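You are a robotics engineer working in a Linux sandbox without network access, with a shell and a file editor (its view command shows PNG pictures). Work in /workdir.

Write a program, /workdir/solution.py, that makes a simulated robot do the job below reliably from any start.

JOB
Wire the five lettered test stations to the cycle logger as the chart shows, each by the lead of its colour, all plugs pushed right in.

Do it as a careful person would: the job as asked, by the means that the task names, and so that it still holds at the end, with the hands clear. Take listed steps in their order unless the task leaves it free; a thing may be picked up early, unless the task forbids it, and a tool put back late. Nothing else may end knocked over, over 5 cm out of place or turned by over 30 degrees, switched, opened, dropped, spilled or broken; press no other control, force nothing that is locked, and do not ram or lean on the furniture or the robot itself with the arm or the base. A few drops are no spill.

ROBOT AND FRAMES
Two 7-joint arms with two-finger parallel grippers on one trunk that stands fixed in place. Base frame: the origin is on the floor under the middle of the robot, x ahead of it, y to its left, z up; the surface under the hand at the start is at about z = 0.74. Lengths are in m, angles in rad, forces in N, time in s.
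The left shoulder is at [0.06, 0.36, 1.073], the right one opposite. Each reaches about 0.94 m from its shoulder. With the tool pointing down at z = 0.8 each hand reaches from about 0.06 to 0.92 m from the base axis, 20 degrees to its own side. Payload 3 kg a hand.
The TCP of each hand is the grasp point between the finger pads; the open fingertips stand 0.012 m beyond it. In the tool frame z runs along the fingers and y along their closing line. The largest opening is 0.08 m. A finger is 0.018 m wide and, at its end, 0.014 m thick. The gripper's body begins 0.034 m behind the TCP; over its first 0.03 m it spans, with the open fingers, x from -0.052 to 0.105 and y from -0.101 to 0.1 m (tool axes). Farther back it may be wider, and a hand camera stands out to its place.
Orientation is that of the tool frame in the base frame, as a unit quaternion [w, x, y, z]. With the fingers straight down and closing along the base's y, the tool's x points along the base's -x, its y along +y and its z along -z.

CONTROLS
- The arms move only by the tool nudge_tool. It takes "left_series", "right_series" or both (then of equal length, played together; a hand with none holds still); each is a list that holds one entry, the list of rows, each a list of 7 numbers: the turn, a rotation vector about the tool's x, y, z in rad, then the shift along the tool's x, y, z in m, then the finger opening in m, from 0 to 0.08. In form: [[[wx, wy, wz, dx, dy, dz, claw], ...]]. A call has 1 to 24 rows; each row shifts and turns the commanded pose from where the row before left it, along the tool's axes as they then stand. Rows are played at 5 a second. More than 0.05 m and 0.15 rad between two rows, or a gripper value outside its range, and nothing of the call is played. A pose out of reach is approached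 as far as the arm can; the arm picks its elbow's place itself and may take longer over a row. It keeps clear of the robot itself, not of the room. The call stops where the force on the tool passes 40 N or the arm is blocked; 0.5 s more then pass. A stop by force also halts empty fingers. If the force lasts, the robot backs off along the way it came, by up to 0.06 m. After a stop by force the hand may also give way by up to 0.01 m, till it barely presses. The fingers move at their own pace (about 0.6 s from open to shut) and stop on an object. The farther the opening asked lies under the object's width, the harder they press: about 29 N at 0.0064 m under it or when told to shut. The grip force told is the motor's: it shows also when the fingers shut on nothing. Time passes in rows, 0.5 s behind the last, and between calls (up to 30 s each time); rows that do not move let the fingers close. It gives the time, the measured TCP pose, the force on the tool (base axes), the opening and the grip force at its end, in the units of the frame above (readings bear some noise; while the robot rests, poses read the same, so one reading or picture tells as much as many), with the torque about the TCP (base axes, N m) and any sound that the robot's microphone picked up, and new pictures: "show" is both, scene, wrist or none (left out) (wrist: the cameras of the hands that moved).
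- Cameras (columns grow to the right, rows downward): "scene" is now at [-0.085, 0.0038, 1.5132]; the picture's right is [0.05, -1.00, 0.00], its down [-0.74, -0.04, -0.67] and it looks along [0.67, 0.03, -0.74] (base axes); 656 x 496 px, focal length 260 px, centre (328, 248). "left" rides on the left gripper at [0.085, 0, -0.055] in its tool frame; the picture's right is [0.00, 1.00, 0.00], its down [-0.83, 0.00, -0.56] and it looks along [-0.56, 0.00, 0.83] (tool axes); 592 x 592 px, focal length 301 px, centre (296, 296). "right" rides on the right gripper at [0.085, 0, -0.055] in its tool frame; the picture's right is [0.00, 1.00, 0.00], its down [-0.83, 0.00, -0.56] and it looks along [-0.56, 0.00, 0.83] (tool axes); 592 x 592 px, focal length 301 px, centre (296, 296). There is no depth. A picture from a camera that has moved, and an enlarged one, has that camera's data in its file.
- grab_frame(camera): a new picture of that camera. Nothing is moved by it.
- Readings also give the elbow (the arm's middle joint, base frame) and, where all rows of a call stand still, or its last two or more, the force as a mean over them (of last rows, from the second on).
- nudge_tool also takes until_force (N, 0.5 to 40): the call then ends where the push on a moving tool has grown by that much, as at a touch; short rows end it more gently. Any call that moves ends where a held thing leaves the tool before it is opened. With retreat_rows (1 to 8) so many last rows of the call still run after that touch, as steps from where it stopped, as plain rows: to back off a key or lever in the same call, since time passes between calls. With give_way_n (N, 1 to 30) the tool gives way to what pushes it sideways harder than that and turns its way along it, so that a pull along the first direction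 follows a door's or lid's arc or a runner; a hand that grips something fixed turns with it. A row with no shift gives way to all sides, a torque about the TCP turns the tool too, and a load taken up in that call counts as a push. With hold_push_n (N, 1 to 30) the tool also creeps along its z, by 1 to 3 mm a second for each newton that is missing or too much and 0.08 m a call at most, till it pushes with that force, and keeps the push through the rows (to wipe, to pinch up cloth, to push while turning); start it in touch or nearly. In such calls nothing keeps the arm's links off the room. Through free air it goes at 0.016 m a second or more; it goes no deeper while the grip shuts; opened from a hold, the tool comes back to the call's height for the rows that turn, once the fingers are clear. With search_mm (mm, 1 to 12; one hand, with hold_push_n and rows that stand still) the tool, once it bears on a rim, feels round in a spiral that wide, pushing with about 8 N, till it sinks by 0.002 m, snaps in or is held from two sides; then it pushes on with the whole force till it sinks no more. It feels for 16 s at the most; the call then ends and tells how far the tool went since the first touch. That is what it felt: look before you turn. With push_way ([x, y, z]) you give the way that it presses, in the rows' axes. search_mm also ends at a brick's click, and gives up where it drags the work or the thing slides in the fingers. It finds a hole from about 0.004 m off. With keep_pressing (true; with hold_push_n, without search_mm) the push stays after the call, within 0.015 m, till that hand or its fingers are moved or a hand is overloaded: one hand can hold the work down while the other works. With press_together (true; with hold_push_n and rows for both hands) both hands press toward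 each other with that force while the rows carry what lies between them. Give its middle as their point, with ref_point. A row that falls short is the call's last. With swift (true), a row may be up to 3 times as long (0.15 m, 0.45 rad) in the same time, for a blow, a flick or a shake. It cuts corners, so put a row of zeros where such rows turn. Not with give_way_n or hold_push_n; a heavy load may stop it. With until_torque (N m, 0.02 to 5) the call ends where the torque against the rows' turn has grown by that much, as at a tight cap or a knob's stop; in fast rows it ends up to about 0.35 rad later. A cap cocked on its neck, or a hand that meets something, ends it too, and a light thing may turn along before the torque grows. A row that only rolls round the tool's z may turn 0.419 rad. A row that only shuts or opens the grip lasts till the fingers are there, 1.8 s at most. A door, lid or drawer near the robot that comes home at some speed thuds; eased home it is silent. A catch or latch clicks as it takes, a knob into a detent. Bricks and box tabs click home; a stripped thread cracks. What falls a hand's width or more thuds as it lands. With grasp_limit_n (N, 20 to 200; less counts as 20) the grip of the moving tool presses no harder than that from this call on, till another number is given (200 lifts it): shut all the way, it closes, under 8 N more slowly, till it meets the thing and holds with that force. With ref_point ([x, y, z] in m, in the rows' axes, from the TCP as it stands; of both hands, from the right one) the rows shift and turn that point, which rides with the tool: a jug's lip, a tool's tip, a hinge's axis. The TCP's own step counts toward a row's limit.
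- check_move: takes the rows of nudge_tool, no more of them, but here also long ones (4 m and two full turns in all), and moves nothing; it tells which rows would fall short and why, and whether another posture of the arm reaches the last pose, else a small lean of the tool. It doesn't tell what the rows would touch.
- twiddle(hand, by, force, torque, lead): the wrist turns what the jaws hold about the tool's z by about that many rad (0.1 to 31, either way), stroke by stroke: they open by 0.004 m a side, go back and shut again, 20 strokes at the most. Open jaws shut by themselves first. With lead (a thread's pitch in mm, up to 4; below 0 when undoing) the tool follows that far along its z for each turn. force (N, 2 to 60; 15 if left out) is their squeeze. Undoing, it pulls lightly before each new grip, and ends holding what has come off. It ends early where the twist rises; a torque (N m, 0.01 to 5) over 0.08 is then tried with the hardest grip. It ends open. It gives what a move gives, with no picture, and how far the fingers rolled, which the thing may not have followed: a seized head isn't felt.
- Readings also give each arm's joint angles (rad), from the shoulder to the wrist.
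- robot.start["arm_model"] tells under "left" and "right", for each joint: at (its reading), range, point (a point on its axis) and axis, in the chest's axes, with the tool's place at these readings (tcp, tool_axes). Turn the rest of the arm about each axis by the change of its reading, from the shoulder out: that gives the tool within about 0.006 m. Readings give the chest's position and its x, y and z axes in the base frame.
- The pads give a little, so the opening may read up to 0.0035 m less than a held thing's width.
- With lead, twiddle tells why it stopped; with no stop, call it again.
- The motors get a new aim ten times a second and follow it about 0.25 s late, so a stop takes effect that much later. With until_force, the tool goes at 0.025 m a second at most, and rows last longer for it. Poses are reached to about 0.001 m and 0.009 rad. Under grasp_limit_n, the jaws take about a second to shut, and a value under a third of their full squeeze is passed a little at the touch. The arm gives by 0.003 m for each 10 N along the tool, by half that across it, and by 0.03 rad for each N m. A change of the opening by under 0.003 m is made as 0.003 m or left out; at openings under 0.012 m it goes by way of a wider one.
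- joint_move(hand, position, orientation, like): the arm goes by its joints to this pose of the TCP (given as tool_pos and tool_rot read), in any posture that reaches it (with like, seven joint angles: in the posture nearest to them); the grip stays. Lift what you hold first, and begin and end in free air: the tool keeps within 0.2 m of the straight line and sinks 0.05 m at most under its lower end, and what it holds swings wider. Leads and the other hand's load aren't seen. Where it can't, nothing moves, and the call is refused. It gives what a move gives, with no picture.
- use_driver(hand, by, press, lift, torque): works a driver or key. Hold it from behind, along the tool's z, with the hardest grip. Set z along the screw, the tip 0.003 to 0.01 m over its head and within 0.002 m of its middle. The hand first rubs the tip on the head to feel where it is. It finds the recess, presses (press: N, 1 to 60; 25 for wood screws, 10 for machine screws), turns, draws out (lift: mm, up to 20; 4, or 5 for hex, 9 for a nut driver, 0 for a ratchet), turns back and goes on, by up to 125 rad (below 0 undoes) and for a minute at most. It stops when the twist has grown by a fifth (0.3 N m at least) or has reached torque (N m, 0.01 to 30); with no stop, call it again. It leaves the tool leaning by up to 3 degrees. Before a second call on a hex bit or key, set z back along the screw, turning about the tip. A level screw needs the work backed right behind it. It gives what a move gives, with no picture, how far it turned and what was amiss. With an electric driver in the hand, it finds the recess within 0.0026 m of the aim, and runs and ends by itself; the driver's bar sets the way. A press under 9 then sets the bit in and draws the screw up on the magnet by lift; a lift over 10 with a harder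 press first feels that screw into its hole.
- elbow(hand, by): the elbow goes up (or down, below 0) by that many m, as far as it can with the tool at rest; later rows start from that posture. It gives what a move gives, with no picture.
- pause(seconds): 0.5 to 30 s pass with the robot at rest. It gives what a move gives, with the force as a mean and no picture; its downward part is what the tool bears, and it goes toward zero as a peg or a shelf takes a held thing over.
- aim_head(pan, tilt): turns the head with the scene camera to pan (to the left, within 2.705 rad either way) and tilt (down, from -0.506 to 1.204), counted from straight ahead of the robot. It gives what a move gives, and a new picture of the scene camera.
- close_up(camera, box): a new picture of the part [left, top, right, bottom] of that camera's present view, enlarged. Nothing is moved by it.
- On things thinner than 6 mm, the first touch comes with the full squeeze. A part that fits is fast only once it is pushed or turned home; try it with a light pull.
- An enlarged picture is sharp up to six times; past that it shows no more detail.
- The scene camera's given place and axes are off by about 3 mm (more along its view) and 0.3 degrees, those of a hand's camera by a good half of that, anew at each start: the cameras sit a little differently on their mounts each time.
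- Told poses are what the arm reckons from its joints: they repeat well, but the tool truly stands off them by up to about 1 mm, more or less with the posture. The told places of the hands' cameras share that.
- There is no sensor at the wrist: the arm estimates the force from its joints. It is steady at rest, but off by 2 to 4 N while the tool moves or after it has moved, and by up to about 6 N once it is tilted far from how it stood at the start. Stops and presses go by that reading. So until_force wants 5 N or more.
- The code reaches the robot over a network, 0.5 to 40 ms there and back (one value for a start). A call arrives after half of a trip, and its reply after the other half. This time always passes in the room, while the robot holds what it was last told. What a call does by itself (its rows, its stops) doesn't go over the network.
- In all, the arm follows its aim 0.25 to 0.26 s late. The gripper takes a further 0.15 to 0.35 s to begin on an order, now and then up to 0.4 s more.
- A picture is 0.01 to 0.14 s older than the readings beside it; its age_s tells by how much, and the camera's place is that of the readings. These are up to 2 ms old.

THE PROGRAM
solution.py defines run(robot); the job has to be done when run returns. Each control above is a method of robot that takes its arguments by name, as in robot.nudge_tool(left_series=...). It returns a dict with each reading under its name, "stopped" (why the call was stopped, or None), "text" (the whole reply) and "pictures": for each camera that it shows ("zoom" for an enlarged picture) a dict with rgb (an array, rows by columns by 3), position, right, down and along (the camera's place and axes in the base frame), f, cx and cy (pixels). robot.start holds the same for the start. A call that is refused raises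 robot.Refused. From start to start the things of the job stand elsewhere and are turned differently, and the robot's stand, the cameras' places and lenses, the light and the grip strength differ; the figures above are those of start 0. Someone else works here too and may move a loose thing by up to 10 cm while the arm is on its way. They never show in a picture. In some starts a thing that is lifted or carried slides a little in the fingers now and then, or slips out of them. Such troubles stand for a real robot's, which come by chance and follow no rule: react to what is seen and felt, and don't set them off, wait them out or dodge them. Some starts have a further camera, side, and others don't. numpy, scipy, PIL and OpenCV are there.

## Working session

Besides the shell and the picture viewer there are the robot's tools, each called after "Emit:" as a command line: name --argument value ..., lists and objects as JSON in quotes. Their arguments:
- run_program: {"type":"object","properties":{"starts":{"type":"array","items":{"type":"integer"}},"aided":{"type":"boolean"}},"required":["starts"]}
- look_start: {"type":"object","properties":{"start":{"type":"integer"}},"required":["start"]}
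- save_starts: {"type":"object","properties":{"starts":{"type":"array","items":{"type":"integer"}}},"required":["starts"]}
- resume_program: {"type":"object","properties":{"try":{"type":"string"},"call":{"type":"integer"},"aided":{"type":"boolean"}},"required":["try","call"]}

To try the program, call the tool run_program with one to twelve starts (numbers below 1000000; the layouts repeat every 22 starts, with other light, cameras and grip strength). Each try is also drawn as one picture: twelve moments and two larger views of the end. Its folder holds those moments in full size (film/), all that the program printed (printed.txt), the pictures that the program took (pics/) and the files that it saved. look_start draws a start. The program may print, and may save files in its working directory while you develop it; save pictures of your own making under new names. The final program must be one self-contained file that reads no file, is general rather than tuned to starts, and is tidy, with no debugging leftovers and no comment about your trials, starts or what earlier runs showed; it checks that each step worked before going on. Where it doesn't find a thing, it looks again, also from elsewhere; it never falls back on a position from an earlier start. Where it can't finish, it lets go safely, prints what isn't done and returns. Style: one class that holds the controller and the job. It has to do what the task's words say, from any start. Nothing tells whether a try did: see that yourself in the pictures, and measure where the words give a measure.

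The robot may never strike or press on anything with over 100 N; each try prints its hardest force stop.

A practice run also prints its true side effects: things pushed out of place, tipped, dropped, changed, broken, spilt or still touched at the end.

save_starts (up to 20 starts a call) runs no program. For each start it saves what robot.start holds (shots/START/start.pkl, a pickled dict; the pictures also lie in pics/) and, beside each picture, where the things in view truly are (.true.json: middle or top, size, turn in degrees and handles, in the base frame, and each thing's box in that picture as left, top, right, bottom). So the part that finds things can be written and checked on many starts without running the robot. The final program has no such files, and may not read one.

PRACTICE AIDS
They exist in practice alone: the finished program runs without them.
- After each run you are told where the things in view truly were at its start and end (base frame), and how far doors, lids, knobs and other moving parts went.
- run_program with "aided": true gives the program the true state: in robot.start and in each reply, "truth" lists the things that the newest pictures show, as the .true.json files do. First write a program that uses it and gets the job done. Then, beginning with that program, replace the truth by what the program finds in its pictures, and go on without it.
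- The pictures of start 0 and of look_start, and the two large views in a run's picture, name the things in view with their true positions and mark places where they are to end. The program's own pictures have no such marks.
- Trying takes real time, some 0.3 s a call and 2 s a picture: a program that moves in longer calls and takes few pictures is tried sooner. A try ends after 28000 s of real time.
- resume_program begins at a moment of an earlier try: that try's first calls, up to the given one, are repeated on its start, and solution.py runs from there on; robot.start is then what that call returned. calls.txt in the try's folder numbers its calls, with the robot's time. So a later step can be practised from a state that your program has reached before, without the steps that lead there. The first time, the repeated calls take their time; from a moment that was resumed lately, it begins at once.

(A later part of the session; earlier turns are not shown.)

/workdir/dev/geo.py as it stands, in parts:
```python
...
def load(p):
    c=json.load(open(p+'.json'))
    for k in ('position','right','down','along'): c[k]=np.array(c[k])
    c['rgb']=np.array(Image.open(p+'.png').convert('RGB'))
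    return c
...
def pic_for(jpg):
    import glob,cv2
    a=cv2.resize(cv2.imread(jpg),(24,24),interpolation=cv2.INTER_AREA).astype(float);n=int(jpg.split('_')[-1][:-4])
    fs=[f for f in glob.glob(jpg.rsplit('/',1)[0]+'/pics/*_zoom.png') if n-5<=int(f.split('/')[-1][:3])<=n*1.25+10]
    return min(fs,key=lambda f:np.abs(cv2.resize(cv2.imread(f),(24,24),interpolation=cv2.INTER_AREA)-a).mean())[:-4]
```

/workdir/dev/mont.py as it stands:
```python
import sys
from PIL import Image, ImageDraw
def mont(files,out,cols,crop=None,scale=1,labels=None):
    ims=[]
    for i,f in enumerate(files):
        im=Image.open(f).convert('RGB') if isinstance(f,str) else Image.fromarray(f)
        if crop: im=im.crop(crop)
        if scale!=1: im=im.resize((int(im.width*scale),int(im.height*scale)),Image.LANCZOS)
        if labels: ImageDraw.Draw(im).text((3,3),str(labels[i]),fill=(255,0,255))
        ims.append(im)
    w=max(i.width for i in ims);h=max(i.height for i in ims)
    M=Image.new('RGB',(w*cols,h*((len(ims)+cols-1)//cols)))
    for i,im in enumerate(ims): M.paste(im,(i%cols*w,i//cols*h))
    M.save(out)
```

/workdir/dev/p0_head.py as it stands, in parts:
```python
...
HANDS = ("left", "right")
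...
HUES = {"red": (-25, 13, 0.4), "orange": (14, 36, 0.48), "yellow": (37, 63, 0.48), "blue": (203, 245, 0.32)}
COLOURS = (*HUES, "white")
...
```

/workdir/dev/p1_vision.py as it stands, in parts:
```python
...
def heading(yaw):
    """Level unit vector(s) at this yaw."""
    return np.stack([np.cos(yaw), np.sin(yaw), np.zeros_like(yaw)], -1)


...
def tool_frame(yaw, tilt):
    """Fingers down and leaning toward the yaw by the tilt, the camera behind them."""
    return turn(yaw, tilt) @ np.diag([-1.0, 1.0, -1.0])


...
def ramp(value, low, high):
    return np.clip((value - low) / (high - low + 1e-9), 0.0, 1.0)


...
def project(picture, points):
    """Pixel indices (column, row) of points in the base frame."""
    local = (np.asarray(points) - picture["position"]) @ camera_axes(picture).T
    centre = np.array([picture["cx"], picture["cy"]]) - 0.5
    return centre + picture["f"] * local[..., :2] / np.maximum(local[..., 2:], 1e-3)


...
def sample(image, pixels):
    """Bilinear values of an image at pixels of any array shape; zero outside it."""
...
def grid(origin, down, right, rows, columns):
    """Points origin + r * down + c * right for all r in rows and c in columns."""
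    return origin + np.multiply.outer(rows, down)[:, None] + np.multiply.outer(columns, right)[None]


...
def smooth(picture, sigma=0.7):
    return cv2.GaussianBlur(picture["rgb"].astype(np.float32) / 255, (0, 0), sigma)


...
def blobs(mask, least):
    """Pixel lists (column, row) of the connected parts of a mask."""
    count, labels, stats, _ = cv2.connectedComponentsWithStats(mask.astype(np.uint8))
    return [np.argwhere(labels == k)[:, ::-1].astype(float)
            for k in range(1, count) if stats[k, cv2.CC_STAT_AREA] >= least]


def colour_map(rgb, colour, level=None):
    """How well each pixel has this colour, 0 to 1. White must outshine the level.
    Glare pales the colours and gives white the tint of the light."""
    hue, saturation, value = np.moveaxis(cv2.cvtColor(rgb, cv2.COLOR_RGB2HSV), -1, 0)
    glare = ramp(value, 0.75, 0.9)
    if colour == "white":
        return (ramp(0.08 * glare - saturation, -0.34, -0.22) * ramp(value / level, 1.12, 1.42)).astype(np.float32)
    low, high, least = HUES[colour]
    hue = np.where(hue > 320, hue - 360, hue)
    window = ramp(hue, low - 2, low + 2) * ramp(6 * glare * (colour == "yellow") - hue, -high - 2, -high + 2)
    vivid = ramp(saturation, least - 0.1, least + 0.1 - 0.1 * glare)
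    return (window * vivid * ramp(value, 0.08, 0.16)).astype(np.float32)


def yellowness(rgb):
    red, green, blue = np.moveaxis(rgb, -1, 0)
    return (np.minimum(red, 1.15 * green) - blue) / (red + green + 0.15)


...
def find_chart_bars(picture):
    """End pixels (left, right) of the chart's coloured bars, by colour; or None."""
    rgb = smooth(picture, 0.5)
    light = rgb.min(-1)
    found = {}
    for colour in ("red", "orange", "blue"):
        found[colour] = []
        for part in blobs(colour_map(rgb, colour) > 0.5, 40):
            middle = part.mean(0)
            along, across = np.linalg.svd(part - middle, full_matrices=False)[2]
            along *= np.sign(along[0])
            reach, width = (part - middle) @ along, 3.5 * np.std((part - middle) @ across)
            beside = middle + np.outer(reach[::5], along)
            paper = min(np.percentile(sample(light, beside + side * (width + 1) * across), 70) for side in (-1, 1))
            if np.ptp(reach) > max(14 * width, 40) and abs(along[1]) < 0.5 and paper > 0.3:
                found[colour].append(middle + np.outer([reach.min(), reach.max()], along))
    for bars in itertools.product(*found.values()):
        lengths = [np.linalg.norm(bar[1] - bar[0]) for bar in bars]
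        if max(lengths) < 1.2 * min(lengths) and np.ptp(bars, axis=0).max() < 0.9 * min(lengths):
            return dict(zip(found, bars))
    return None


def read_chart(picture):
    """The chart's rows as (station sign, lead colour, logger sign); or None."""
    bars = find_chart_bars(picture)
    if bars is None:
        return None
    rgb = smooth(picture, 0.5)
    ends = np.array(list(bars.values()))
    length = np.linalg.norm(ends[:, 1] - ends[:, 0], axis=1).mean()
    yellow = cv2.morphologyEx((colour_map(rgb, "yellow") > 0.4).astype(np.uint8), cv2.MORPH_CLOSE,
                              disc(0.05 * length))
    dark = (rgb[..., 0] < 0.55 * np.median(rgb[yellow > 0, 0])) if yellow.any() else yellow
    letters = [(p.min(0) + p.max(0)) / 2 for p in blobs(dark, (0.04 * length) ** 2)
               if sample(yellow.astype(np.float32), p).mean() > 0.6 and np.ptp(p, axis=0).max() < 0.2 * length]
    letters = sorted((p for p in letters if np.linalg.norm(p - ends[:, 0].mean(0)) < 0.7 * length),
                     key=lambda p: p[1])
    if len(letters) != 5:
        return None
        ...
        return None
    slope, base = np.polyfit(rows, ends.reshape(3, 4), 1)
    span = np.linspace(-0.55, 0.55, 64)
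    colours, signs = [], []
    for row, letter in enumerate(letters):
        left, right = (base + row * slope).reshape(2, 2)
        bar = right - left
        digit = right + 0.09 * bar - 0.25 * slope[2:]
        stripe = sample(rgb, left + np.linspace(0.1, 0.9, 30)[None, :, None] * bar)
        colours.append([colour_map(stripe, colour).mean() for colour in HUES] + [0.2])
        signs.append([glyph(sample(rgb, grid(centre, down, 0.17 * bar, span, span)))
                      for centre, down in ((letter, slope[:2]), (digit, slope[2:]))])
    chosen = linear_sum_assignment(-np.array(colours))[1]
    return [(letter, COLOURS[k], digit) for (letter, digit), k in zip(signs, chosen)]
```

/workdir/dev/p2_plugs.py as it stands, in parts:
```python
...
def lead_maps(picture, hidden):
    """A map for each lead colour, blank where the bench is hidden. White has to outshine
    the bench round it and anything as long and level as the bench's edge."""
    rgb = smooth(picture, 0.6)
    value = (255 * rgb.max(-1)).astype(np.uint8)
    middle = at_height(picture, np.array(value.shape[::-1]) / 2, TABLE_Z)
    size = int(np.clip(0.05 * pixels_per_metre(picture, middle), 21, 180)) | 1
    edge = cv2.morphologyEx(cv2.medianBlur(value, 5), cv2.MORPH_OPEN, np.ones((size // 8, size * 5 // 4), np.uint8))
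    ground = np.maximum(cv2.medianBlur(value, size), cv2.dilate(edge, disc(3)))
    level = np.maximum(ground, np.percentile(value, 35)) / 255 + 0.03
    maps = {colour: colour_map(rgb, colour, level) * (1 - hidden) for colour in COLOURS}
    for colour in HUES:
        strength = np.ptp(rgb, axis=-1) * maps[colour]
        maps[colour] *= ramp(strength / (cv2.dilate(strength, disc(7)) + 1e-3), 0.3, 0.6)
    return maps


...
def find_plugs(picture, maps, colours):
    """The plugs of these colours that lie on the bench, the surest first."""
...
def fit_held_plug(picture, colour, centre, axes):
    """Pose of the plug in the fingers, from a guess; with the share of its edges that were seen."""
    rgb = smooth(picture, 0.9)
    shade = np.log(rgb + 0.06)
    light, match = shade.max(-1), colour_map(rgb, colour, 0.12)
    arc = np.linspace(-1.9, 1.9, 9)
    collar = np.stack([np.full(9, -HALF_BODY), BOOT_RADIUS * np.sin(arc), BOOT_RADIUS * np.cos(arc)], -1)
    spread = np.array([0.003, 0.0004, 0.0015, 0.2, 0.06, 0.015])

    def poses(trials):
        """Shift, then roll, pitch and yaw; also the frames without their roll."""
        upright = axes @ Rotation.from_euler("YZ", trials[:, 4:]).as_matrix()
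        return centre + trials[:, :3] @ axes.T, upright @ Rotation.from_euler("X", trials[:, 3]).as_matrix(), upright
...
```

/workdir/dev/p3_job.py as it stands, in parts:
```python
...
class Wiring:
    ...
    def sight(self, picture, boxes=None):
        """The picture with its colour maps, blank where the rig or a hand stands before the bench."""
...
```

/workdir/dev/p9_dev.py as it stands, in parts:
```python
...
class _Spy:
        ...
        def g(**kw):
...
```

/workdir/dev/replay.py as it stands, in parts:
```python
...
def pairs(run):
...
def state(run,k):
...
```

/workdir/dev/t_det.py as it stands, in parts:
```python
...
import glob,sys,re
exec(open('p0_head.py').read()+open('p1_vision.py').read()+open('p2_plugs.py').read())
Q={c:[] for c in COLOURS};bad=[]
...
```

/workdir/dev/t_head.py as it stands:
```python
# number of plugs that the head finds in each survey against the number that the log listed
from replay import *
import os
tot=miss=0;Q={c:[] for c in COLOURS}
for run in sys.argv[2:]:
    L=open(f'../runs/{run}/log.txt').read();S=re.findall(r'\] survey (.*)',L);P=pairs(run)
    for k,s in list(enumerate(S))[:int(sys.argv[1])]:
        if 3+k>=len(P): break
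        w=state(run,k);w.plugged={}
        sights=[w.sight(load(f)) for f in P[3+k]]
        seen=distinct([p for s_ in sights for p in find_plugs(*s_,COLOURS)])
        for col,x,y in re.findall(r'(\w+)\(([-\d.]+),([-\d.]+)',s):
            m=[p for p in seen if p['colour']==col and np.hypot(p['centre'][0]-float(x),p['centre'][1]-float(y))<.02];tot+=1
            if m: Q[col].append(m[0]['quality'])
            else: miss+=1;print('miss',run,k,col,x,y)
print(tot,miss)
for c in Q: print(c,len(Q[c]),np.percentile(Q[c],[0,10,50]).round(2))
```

View /workdir/dev/m1.png

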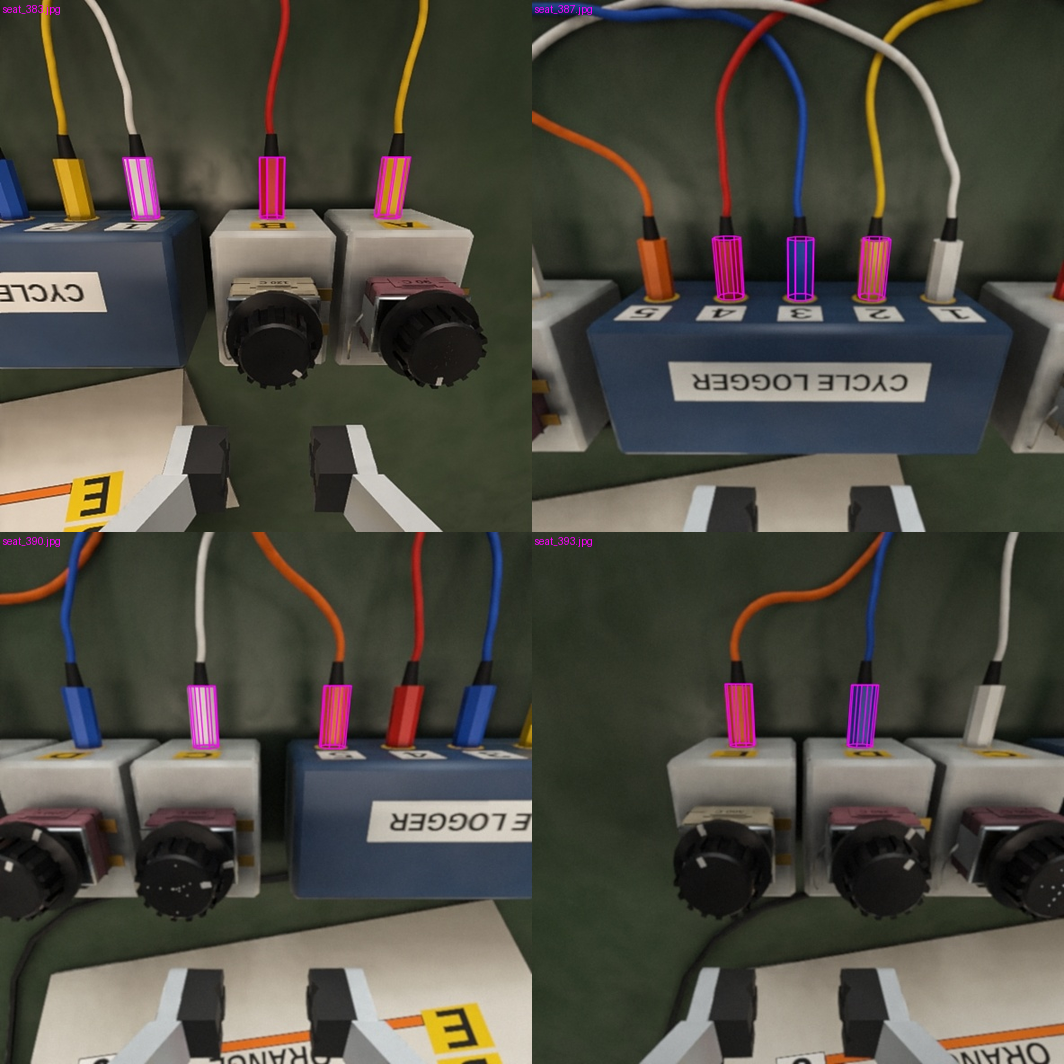

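```bash
cd /workdir/dev; for s in 25 46; do grep -E "sweep|\] result" ../runs/017_start$s/log.txt | awk '{print $1,$2,$3,$4,$5}' | tr '\n' ';' | cut -c1-1500; echo; done; grep "\] survey" ../runs/017_start46/log.txt | head -3 | cut -c1-500;  grep "\] survey" ../runs/017_start25/log.txt | head -2 | cut -c1-500; ls ../runs/017_start46/top_* ../runs/017_start25/top_* | sed 's/.*start//' | tr '\n' ' '
```

```text
[38] result right white (0.19,-0.26);[67] result right orange E;[86] result right orange (0.08,-0.44);[118] result left yellow 2;[125] sweep yellow [0.6402 0.276;[150] result left yellow A;[178] result left red B;[207] result left blue 3;[226] result right white (0.19,-0.15);[246] result right white (0.19,-0.12);[274] result right white C;[281] sweep orange [ 0.6406;[297] result left blue (0.19,-0.01);[328] result right blue D;[358] result left white 1;[389] result left red 4;[417] result right orange 5;[439] sweep orange [ 0.6405;[442] sweep orange [0.6401 0.036;[445] sweep orange [ 0.641;[448] sweep orange [0.6396 0.276;[451] sweep orange [0.6391 0.516;

[25] sweep orange [ 0.69;[28] sweep yellow [0.6922 0.2253;[44] result right orange (0.19,-0.24);[51] sweep orange [ 0.69;[54] sweep yellow [0.6922 0.2253;[82] result left blue 3;[88] sweep orange [ 0.689;[91] sweep yellow [0.6911 0.2255;[107] result right white (0.19,-0.13);[113] sweep orange [ 0.689;[116] sweep yellow [0.6911 0.2255;[141] result right white C;[147] sweep orange [ 0.6892;[150] sweep yellow [0.6913 0.2255;[176] result left yellow A;[182] sweep orange [ 0.689;[185] sweep yellow [0.6911 0.2257;[202] result left yellow (0.15,0.01);[208] sweep orange [ 0.689;[224] result right white (0.19,-0.07);[230] sweep orange [ 0.689;[256] result right blue D;[262] sweep orange [ 0.6893;[290] result left yellow 2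;[297] sweep orange [ 0.6883;[313] result left red (0.11,0.12);[319] sweep orange [ 0.6883;[345] result left red B;[351] sweep orange [ 0.6881;[377] result right red 4;[383] sweep orange [ 0.6875;[410] result right white 1;[442] result right orange E;[473] result right orange 5;

[31] survey red(0.611,0.324,-14|0.98,1.0,1.0) red(0.597,0.270,-14|0.96,1.0,1.0) orange(0.639,-0.289,-30|0.94,0.9,1.0) orange(0.611,-0.338,-31|0.94,0.9,1.0) yellow(0.679,0.181,27|0.97,1.0,1.0) yellow(0.705,0.121,22|0.89,0.9,1.0) blue(0.691,-0.052,-31|0.79,0.8,1.0) blue(0.721,-0.004,-32|0.78,0.8,1.0) white(0.616,-0.140,35|0.91,1.0,1.0) white(0.652,-0.184,39|0.87,1.0,1.0)
[57] survey red(0.610,0.324,-14|0.98,1.0,1.0) red(0.597,0.270,-14|0.97,1.0,1.0) orange(0.610,-0.338,-11|0.92,1.0,1.0) orange(0.580,-0.221,41|0.96,1.0,0.4) yellow(0.679,0.181,27|0.97,1.0,1.0) yellow(0.705,0.121,22|0.88,0.9,1.0) blue(0.691,-0.052,-30|0.79,0.8,1.0) blue(0.721,-0.004,-32|0.78,0.8,1.0) white(0.615,-0.140,35|0.90,1.0,1.0) white(0.651,-0.184,39|0.86,1.0,1.0)
[94] survey red(0.610,0.324,-14|0.98,1.0,1.0) red(0.597,0.270,-14|0.97,1.0,1.0) orange(0.610,-0.338,-11|0.94,1.0,1.0) orange(0.580,-0.221,41|0.97,1.0,0.5) yellow(0.679,0.181,27|0.97,1.0,1.0) yellow(0.701,0.118,31|0.82,0.8,1.0) blue(0.690,-0.052,-26|0.80,0.8,1.0) white(0.615,-0.140,35|0.90,1.0,1.0) white(0.651,-0.184,39|0.86,1.0,1.0)
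[25] survey red(0.666,0.396,-27|0.84,0.8,1.0) red(0.641,0.347,-28|0.84,0.7,1.0) orange(0.590,-0.280,-38|0.67,0.7,0.9) orange(0.621,-0.237,-38|0.57,0.7,1.0) yellow(0.619,0.175,-13|0.71,0.7,1.0) yellow(0.606,0.120,-14|0.72,0.7,1.0) blue(0.593,0.048,31|0.80,0.7,1.0) blue(0.622,0.000,31|0.78,0.7,1.0) white(0.604,-0.167,-3|0.70,0.8,1.0) white(0.608,-0.109,-3|0.70,0.8,1.0)
[45] survey red(0.666,0.397,-27|0.83,0.8,1.0) red(0.641,0.347,-27|0.83,0.7,1.0) orange(0.581,-0.276,-36|0.64,0.7,1.0) orange(0.620,-0.237,-32|0.62,0.7,1.0) yellow(0.606,0.120,-14|0.71,0.7,1.0) yellow(0.619,0.175,-13|0.69,0.7,1.0) blue(0.593,0.048,31|0.80,0.7,1.0) blue(0.622,0.000,31|0.79,0.7,1.0) white(0.531,-0.189,-43|0.68,0.8,1.0) white(0.608,-0.110,-3|0.68,0.7,1.0)
25/top_025.jpg 25/top_045.jpg 25/top_073.jpg 25/top_093.jpg 25/top_128.jpg 25/top_156.jpg 25/top_184.jpg 25/top_213.jpg 25/top_233.jpg 25/top_252.jpg 25/top_284.jpg 25/top_304.jpg 25/top_334.jpg 25/top_364.jpg 25/top_395.jpg 25/top_454.jpg 46/top_031.jpg 46/top_057.jpg 46/top_094.jpg 46/top_119.jpg 46/top_153.jpg 46/top_188.jpg 46/top_211.jpg 46/top_233.jpg 46/top_265.jpg 46/top_300.jpg 46/top_322.jpg 46/top_354.jpg 46/top_386.jpg 46/top_416.jpg 46/top_448.jpg 
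```

```bash
cd /workdir/dev; cat > t_maps.py <<'EOF'
# t_maps.py run:call:half:colour ...  head picture of the survey noted at that call, with its map and all fits
from replay import *
ims=[];lab=[]
for a in sys.argv[1:]:
    run,k,half,col=a.split(':');w=state(run,0);w.plugged=set()
    f=pairs(run)[3+int(k)][int(half)];c,maps=w.sight(load(f))
    fits=[];orig=fit_lying_plug
    def fit_lying_plug(*a): r=orig(*a);fits.append(r);return r
    find_plugs(c,maps,[col]);fit_lying_plug=orig
    print(a,f[-8:],[(p['centre'][:2].round(3),round(p['quality'],2),round(float(p['boot']),2),round(float(p['cord']),2)) for p in fits])
    ims+=[c['rgb'][120:400],(maps[col][120:400,:,None]*np.ones(3)*255).astype(np.uint8)];lab+=[a,a]
mont(ims,'m1.png',2,labels=lab)
EOF
python t_maps.py 017_start46:0:0:yellow 017_start46:0:1:orange 017_start25:15:1:orange 017_start25:15:0:orange
```

```text
017_start46:0:0:yellow 028_zoom []
017_start46:0:1:orange 029_zoom []
017_start25:15:1:orange 485_zoom []
017_start25:15:0:orange 484_zoom []
```

View /workdir/dev/m1.png

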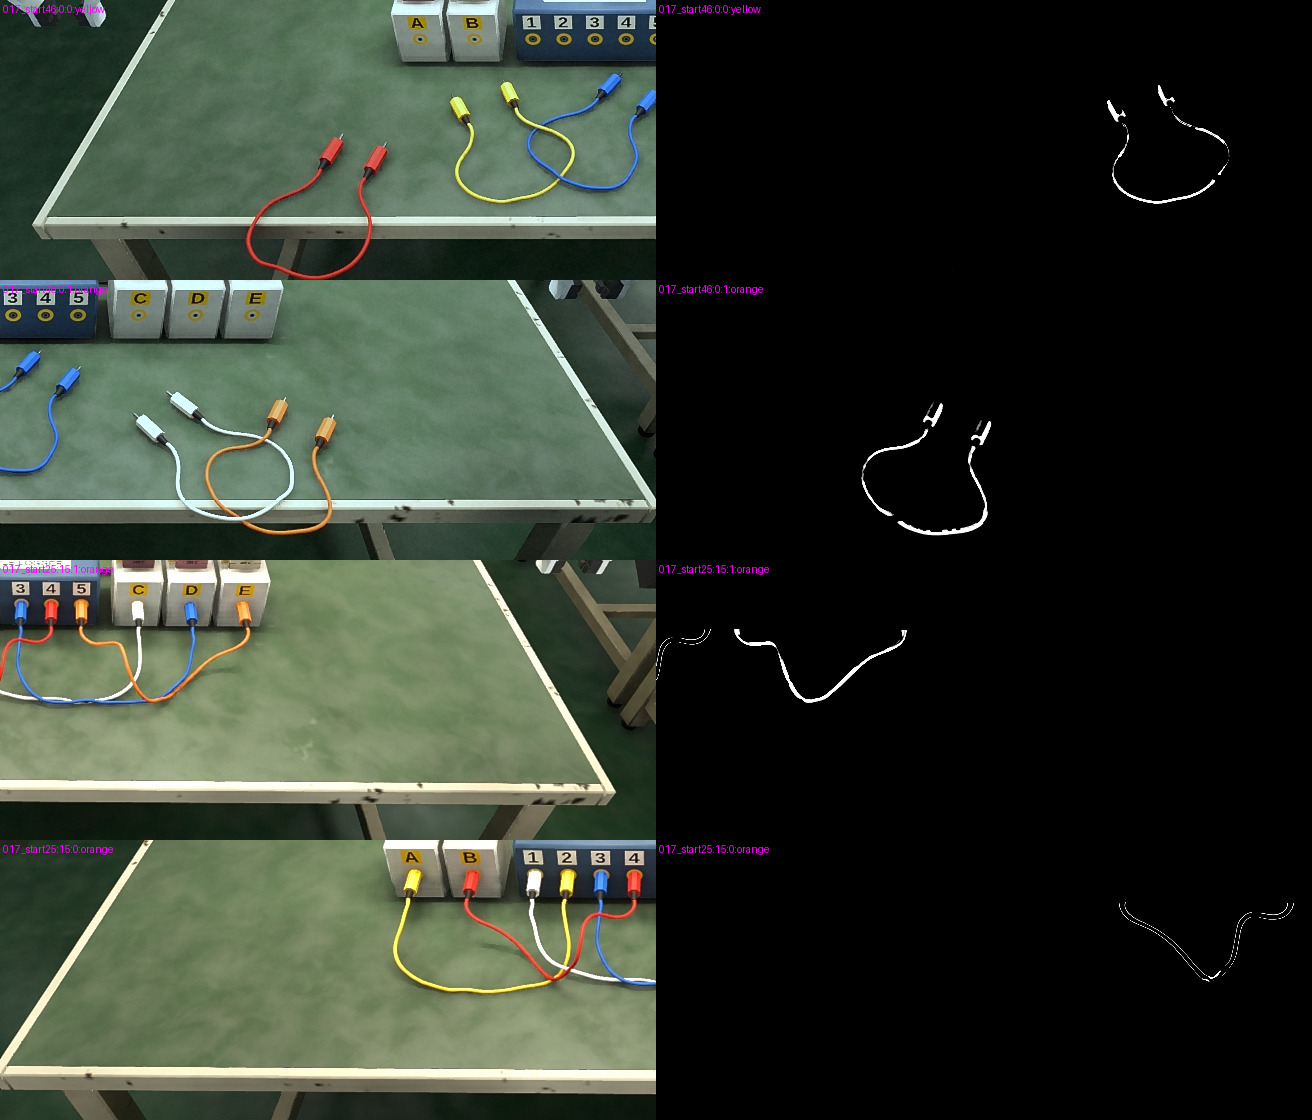

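```bash
cd /workdir/dev; cat > mk_col.py <<'EOF'
# collect plug pixels by run, camera and colour
from replay import *
from geo import pic_for
import os,pickle
D={}
def px(c,col,x,y,yaw):
    p=grid(np.array([x,y,.752]),heading(yaw),heading(yaw+np.pi/2),np.linspace(-.008,.008,9),np.linspace(-.002,.002,5))
    q=project(c,p)
    if (q<3).any() or (q>np.array(c['rgb'].shape[1::-1])-3).any(): return None
    return sample(smooth(c,.6),q).reshape(-1,3)
for run in sorted(os.listdir('../runs')):
    if run[:3] not in ('014','015','016','017'): continue
    L=open(f'../runs/{run}/log.txt').read()
    m=re.search(r"job .*'left': array",L)
    off={h:np.array(eval('['+re.search(h+r"': array\(\[(.*?)\]",L)[1]+']')) for h in (*HANDS,'scene')}
    P=pairs(run);S=re.findall(r'\] survey (.*)',L)
    d=D[run]={c:dict(px=collections.defaultdict(list),pics=[]) for c in ('scene',*HANDS)}
    for f in P[3]:
        c=load(f);c['position']+=off['scene'];d['scene']['pics'].append(f)
        for col,x,y,a in re.findall(r'(\w+)\(([-\d.]+),([-\d.]+),([-\d]+)',S[0]):
            r=px(c,col,float(x),float(y),np.radians(float(a)))
            if r is not None: d['scene']['px'][col].append(r)
    for n,col,x,y,a,hand in re.findall(r'\[(\d+)\] grasp (\w+)\(([-\d.]+),([-\d.]+),([-\d]+)(?:.*\n)+?.*result (\w+)',L):
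        f=pic_for(f'../runs/{run}/grasp_{int(n):03d}.jpg');c=load(f);c['position']+=tool_frame(0,-.12)@off[hand]
        r=px(c,col,float(x),float(y),np.radians(float(a)));d[hand]['pics'].append(f)
        if r is not None: d[hand]['px'][col].append(r)
    for cam in d: d[cam]['px']=dict(d[cam]['px'])
pickle.dump(D,open('/tmp/col.pkl','wb'))
EOF
time python mk_col.py; cat > t_col.py <<'EOF'
from replay import *
import pickle
D=pickle.load(open('/tmp/col.pkl','rb'))
def hsv(r): 
    v=cv2.cvtColor(np.clip(r,0,1)[None].astype(np.float32),cv2.COLOR_RGB2HSV)[0];v[:,0]=np.where(v[:,0]>320,v[:,0]-360,v[:,0]);return v
def white(c):
    r=smooth(c,.6).reshape(-1,3);m=r.min(1);w=np.median(r[m>=np.percentile(m,99.7)],0);return w
def table(c):
    t=np.median(smooth(c,.6).reshape(-1,3),0);return t/np.array([.86,1,.74])
rows=[]
for run,d in D.items():
    for cam,e in d.items():
        if not e['pics']: continue
        s=load(f'../runs/{run}/pics/000_{cam}')
        G=dict(none=np.ones(3),white=white(s),table=np.median([table(load(f)) for f in e['pics'][:5]],0))
        G={k:g/g.max() for k,g in G.items()};G['mix']=np.sqrt(G['white']*G['table'])
        rows.append((run,cam,G,{c:np.concatenate(v) for c,v in e['px'].items()}))
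pickle.dump(rows,open('/tmp/col2.pkl','wb'))
for k in ('none','white','table','mix'):
    print(k)
    for col in COLOURS:
        H=np.array([np.percentile(hsv(p[col]/G[k]),[25,75],axis=0) for _,_,G,p in rows if col in p])
        print('  ',col,len(H),'hue',np.sort(H[:,0,0])[:3].round(),np.sort(H[:,1,0])[-4:].round(),'sat',np.sort(H[:,0,1])[:3].round(2),np.sort(H[:,1,1])[-3:].round(2))
EOF
python t_col.py
```

```text
none
   red 60 hue [-0.  1.  2.] [7. 7. 8. 9.] sat [0.46 0.48 0.59] [0.88 0.9  0.9 ]
   orange 60 hue [19. 20. 20.] [33. 39. 39. 40.] sat [0.44 0.45 0.52] [0.91 0.91 0.94]
   yellow 57 hue [42. 42. 43.] [60. 60. 60. 80.] sat [0.4  0.42 0.43] [0.98 0.98 0.98]
   blue 80 hue [213. 213. 215.] [224. 224. 225. 225.] sat [0.44 0.52 0.53] [0.85 0.87 0.87]
   white 76 hue [-17.  -5.  17.] [209. 232. 244. 277.] sat [0. 0. 0.] [0.19 0.2  0.21]
white
   red 60 hue [0. 0. 2.] [7. 7. 8. 9.] sat [0.45 0.46 0.59] [0.87 0.89 0.9 ]
   orange 60 hue [20. 20. 21.] [31. 36. 39. 40.] sat [0.42 0.51 0.52] [0.91 0.91 0.93]
   yellow 57 hue [42. 43. 43.] [60. 60. 60. 64.] sat [0.4  0.42 0.43] [0.98 0.98 0.98]
   blue 80 hue [213. 213. 217.] [224. 224. 225. 226.] sat [0.45 0.53 0.56] [0.86 0.87 0.87]
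   white 76 hue [14. 16. 19.] [244. 275. 295. 300.] sat [0. 0. 0.] [0.19 0.19 0.2 ]
table
   red 60 hue [2. 2. 3.] [ 9. 10. 15. 15.] sat [0.42 0.43 0.51] [0.87 0.9  0.9 ]
   orange 60 hue [20. 21. 21.] [36. 40. 41. 51.] sat [0.4  0.5  0.52] [0.9  0.91 0.92]
   yellow 57 hue [42. 44. 44.] [60. 60. 60. 64.] sat [0.4 0.4 0.4] [0.98 0.98 0.98]
   blue 80 hue [211. 211. 214.] [222. 222. 222. 224.] sat [0.5  0.52 0.54] [0.85 0.86 0.86]
   white 76 hue [-11.  10.  19.] [180. 180. 180. 300.] sat [0. 0. 0.] [0.19 0.19 0.23]
mix
   red 60 hue [2. 2. 2.] [ 8.  9. 11. 11.] sat [0.44 0.44 0.55] [0.87 0.9  0.9 ]
   orange 60 hue [21. 21. 21.] [33. 40. 40. 43.] sat [0.41 0.51 0.52] [0.9  0.9  0.92]
   yellow 57 hue [43. 45. 45.] [60. 60. 60. 61.] sat [0.4  0.41 0.41] [0.98 0.98 0.98]
   blue 80 hue [212. 212. 215.] [223. 223. 223. 223.] sat [0.47 0.53 0.55] [0.85 0.85 0.86]
   white 76 hue [ 0. 28. 29.] [180. 180. 187. 298.] sat [0. 0. 0.] [0.14 0.14 0.17]
real	0m55.441s
user	0m51.981s
sys	0m1.442s
```

```bash
cd /workdir/dev; cat > t_col2.py <<'EOF'
from replay import *
import pickle
rows=pickle.load(open('/tmp/col2.pkl','rb'))
def hsv(r): 
    v=cv2.cvtColor(np.clip(r,0,1)[None].astype(np.float32),cv2.COLOR_RGB2HSV)[0];v[:,0]=np.where(v[:,0]>320,v[:,0]-360,v[:,0]);return v
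ims=[];lab=[]
for k in ('none','white'):
  for ax in (2,1):
    im=np.zeros((400,700,3),np.uint8)
    for q in range(0,81,10): cv2.line(im,((q+10)*7,0),((q+10)*7,400),(0,60,60),1)
    for q in np.arange(0,1,.2): cv2.line(im,(0,int(399-q*399)),(700,int(399-q*399)),(0,60,60),1)
    for run,cam,G,p in rows:
        for col,c in dict(red=(255,60,60),orange=(255,150,0),yellow=(120,255,0),white=(200,200,255)).items():
            if col in p and (ax==1 or col!='white'):
                v=hsv(p[col]/G[k]);x=((v[:,0]+10)*7).astype(int);y=(399-v[:,ax]*399).astype(int);ok=(x>=0)&(x<700);im[y[ok],x[ok]]=c
                if k=='none' and ax==2 and col in('orange','yellow'):
                    h=np.percentile(v,[75],axis=0)[0];s=np.percentile(v[:,1],25)
                    if h[0]>(32 if col=='orange' else 61) or s<.5: print(run,cam,col,h.round(2),s.round(2),G['white'].round(2),G['table'].round(2))
    ims.append(im);lab.append(f'{k} hue vs {"hsv"[ax]}')
mont(ims,'m1.png',2,labels=lab)
EOF
python t_col2.py
```

```text
016_start25 scene orange [38.88  0.56  1.  ] 0.54 [1. 1. 1.] [1.   0.98 0.96]
016_start25 scene yellow [60.01  0.48  1.  ] 0.43 [1. 1. 1.] [1.   0.98 0.96]
017_start25 scene orange [39.58  0.56  1.  ] 0.52 [1. 1. 1.] [1.   0.98 0.96]
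017_start25 scene yellow [60.    0.47  1.  ] 0.42 [1. 1. 1.] [1.   0.98 0.96]
017_start46 scene orange [39.33  0.59  0.87] 0.45 [0.89 1.   0.99] [0.84 0.93 1.  ]
017_start46 scene yellow [80.05  0.44  1.  ] 0.4 [0.89 1.   0.99] [0.84 0.93 1.  ]
017_start46 left yellow [59.37  0.97  1.  ] 0.47 [1. 1. 1.] [1.   0.87 0.93]
017_start46 right orange [33.23  0.64  1.  ] 0.44 [1.   0.97 0.96] [1.   0.85 0.93]
```

View /workdir/dev/m1.png

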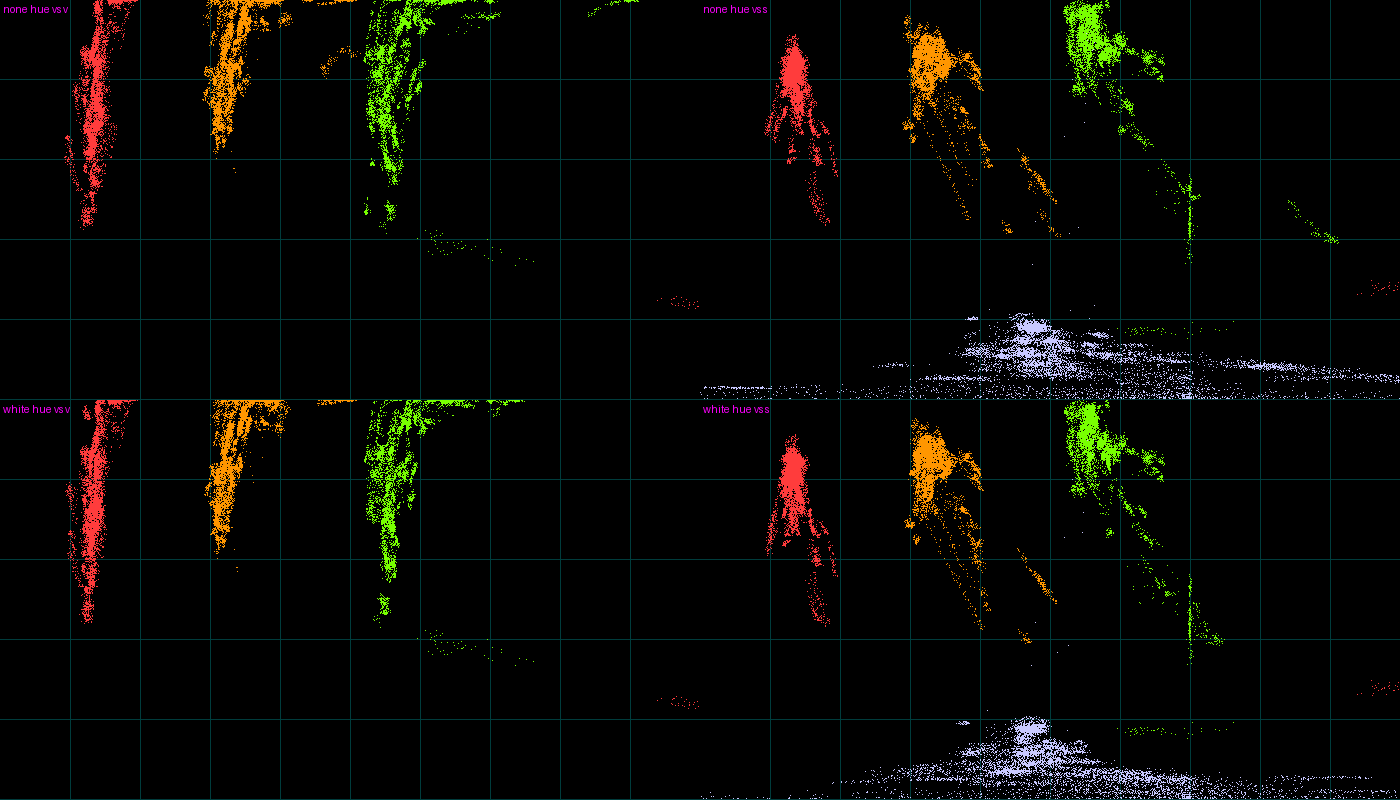

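```bash
cd /workdir/dev; python t_head.py 3 017_start46 017_start25 017_start44 016_start24 017_start28 | tail -22 | cut -c1-100 > /tmp/before.txt; python - <<'EOF'
def rep(s,a,b):
    assert s.count(a)==1,a
    return s.replace(a,b)
s=open('p1_vision.py').read()
old=s[s.index('def colour_map'):s.index('def yellowness')]
new='''def tones(rgb):
    """Hue (from -40 to 320), saturation and value."""
    hue, saturation, value = np.moveaxis(cv2.cvtColor(rgb, cv2.COLOR_RGB2HSV), -1, 0)
    return np.where(hue > 320, hue - 360, hue), saturation, value


def without_glare(hue, saturation, value):
    """Glare pales a lead's colour, raises it in hue if it is warm and gives white the tint of the light."""
    glare = ramp(value, 0.6, 0.8)
    restored = np.interp(saturation, (0, 0.28, 0.35, 0.41, 1), (0, 0.22, 0.34, 0.58, 1))
    return (hue / (1 + 0.34 * glare * (hue < 100) * ramp(-saturation, -0.8, -0.45)),
            saturation + glare * (restored - saturation), value)


def colour_map(hsv, colour, level=None):
    """How well each pixel has this colour, 0 to 1. White must outshine the level."""
    hue, saturation, value = hsv
    if colour == "white":
        return (ramp(-saturation, -0.34, -0.22) * ramp(value / level, 1.12, 1.42)).astype(np.float32)
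    low, high, least = HUES[colour]
    window = ramp(hue, low - 2, low + 2) * ramp(-hue, -high - 2, -high + 2)
    return (window * ramp(saturation, least - 0.1, least + 0.1) * ramp(value, 0.08, 0.16)).astype(np.float32)


'''
s=s.replace(old,new)
s=rep(s,'blobs(colour_map(rgb, colour) > 0.5, 40)','blobs(colour_map(tones(rgb), colour) > 0.5, 40)')
s=rep(s,'(colour_map(rgb, "yellow") > 0.4)','(colour_map(tones(rgb), "yellow") > 0.4)')
s=rep(s,'stripe = sample(rgb, left + np.linspace(0.1, 0.9, 30)[None, :, None] * bar)','stripe = tones(sample(rgb, left + np.linspace(0.1, 0.9, 30)[None, :, None] * bar))')
open('p1_vision.py','w').write(s)
s=open('p2_plugs.py').read()
s=rep(s,'''    maps = {colour: colour_map(rgb, colour, level) * (1 - hidden) for colour in COLOURS}
''','''    hsv = without_glare(*tones(rgb))
    maps = {colour: colour_map(hsv, colour, level) * (1 - hidden) for colour in COLOURS}
''')
s=rep(s,'colour_map(rgb, colour, 0.12)','colour_map(without_glare(*tones(rgb)), colour, 0.12)')
open('p2_plugs.py','w').write(s)
EOF
grep -c miss /tmp/before.txt; tail -6 /tmp/before.txt; python t_head.py 3 017_start46 017_start25 017_start44 016_start24 017_start28; python t_head.py 2 015_start23 012_start2 012_start5 012_start9 015_start22 016_start31 016_start32 016_start33 017_start29 017_start30 017_start45 017_start47 017_start48 017_start49; python t_maps.py 017_start46:0:0:yellow 017_start46:0:1:orange 017_start25:4:1:orange 012_start2:0:1:white 012_start2:0:1:yellow
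```

```text
10
146 10
red 30 [0.8  0.82 0.83]
orange 25 [0.47 0.59 0.76]
yellow 22 [0.69 0.7  0.81]
blue 29 [0.78 0.78 0.81]
white 30 [0.64 0.66 0.76]
146 0
red 30 [0.8  0.82 0.83]
orange 29 [0.74 0.75 0.81]
yellow 28 [0.73 0.74 0.79]
blue 29 [0.78 0.79 0.81]
white 30 [0.64 0.66 0.76]
miss 012_start2 0 yellow 0.670 0.099
miss 016_start33 1 red 0.765 0.386
miss 016_start33 1 red 0.760 0.442
283 3
red 54 [0.75 0.77 0.85]
orange 56 [0.53 0.72 0.78]
yellow 56 [0.71 0.74 0.8 ]
blue 57 [0.72 0.75 0.81]
white 57 [0.67 0.74 0.78]
017_start46:0:0:yellow 028_zoom []
017_start46:0:1:orange 029_zoom []
017_start25:4:1:orange 150_zoom []
012_start2:0:1:white 020_zoom []
012_start2:0:1:yellow 020_zoom []
```

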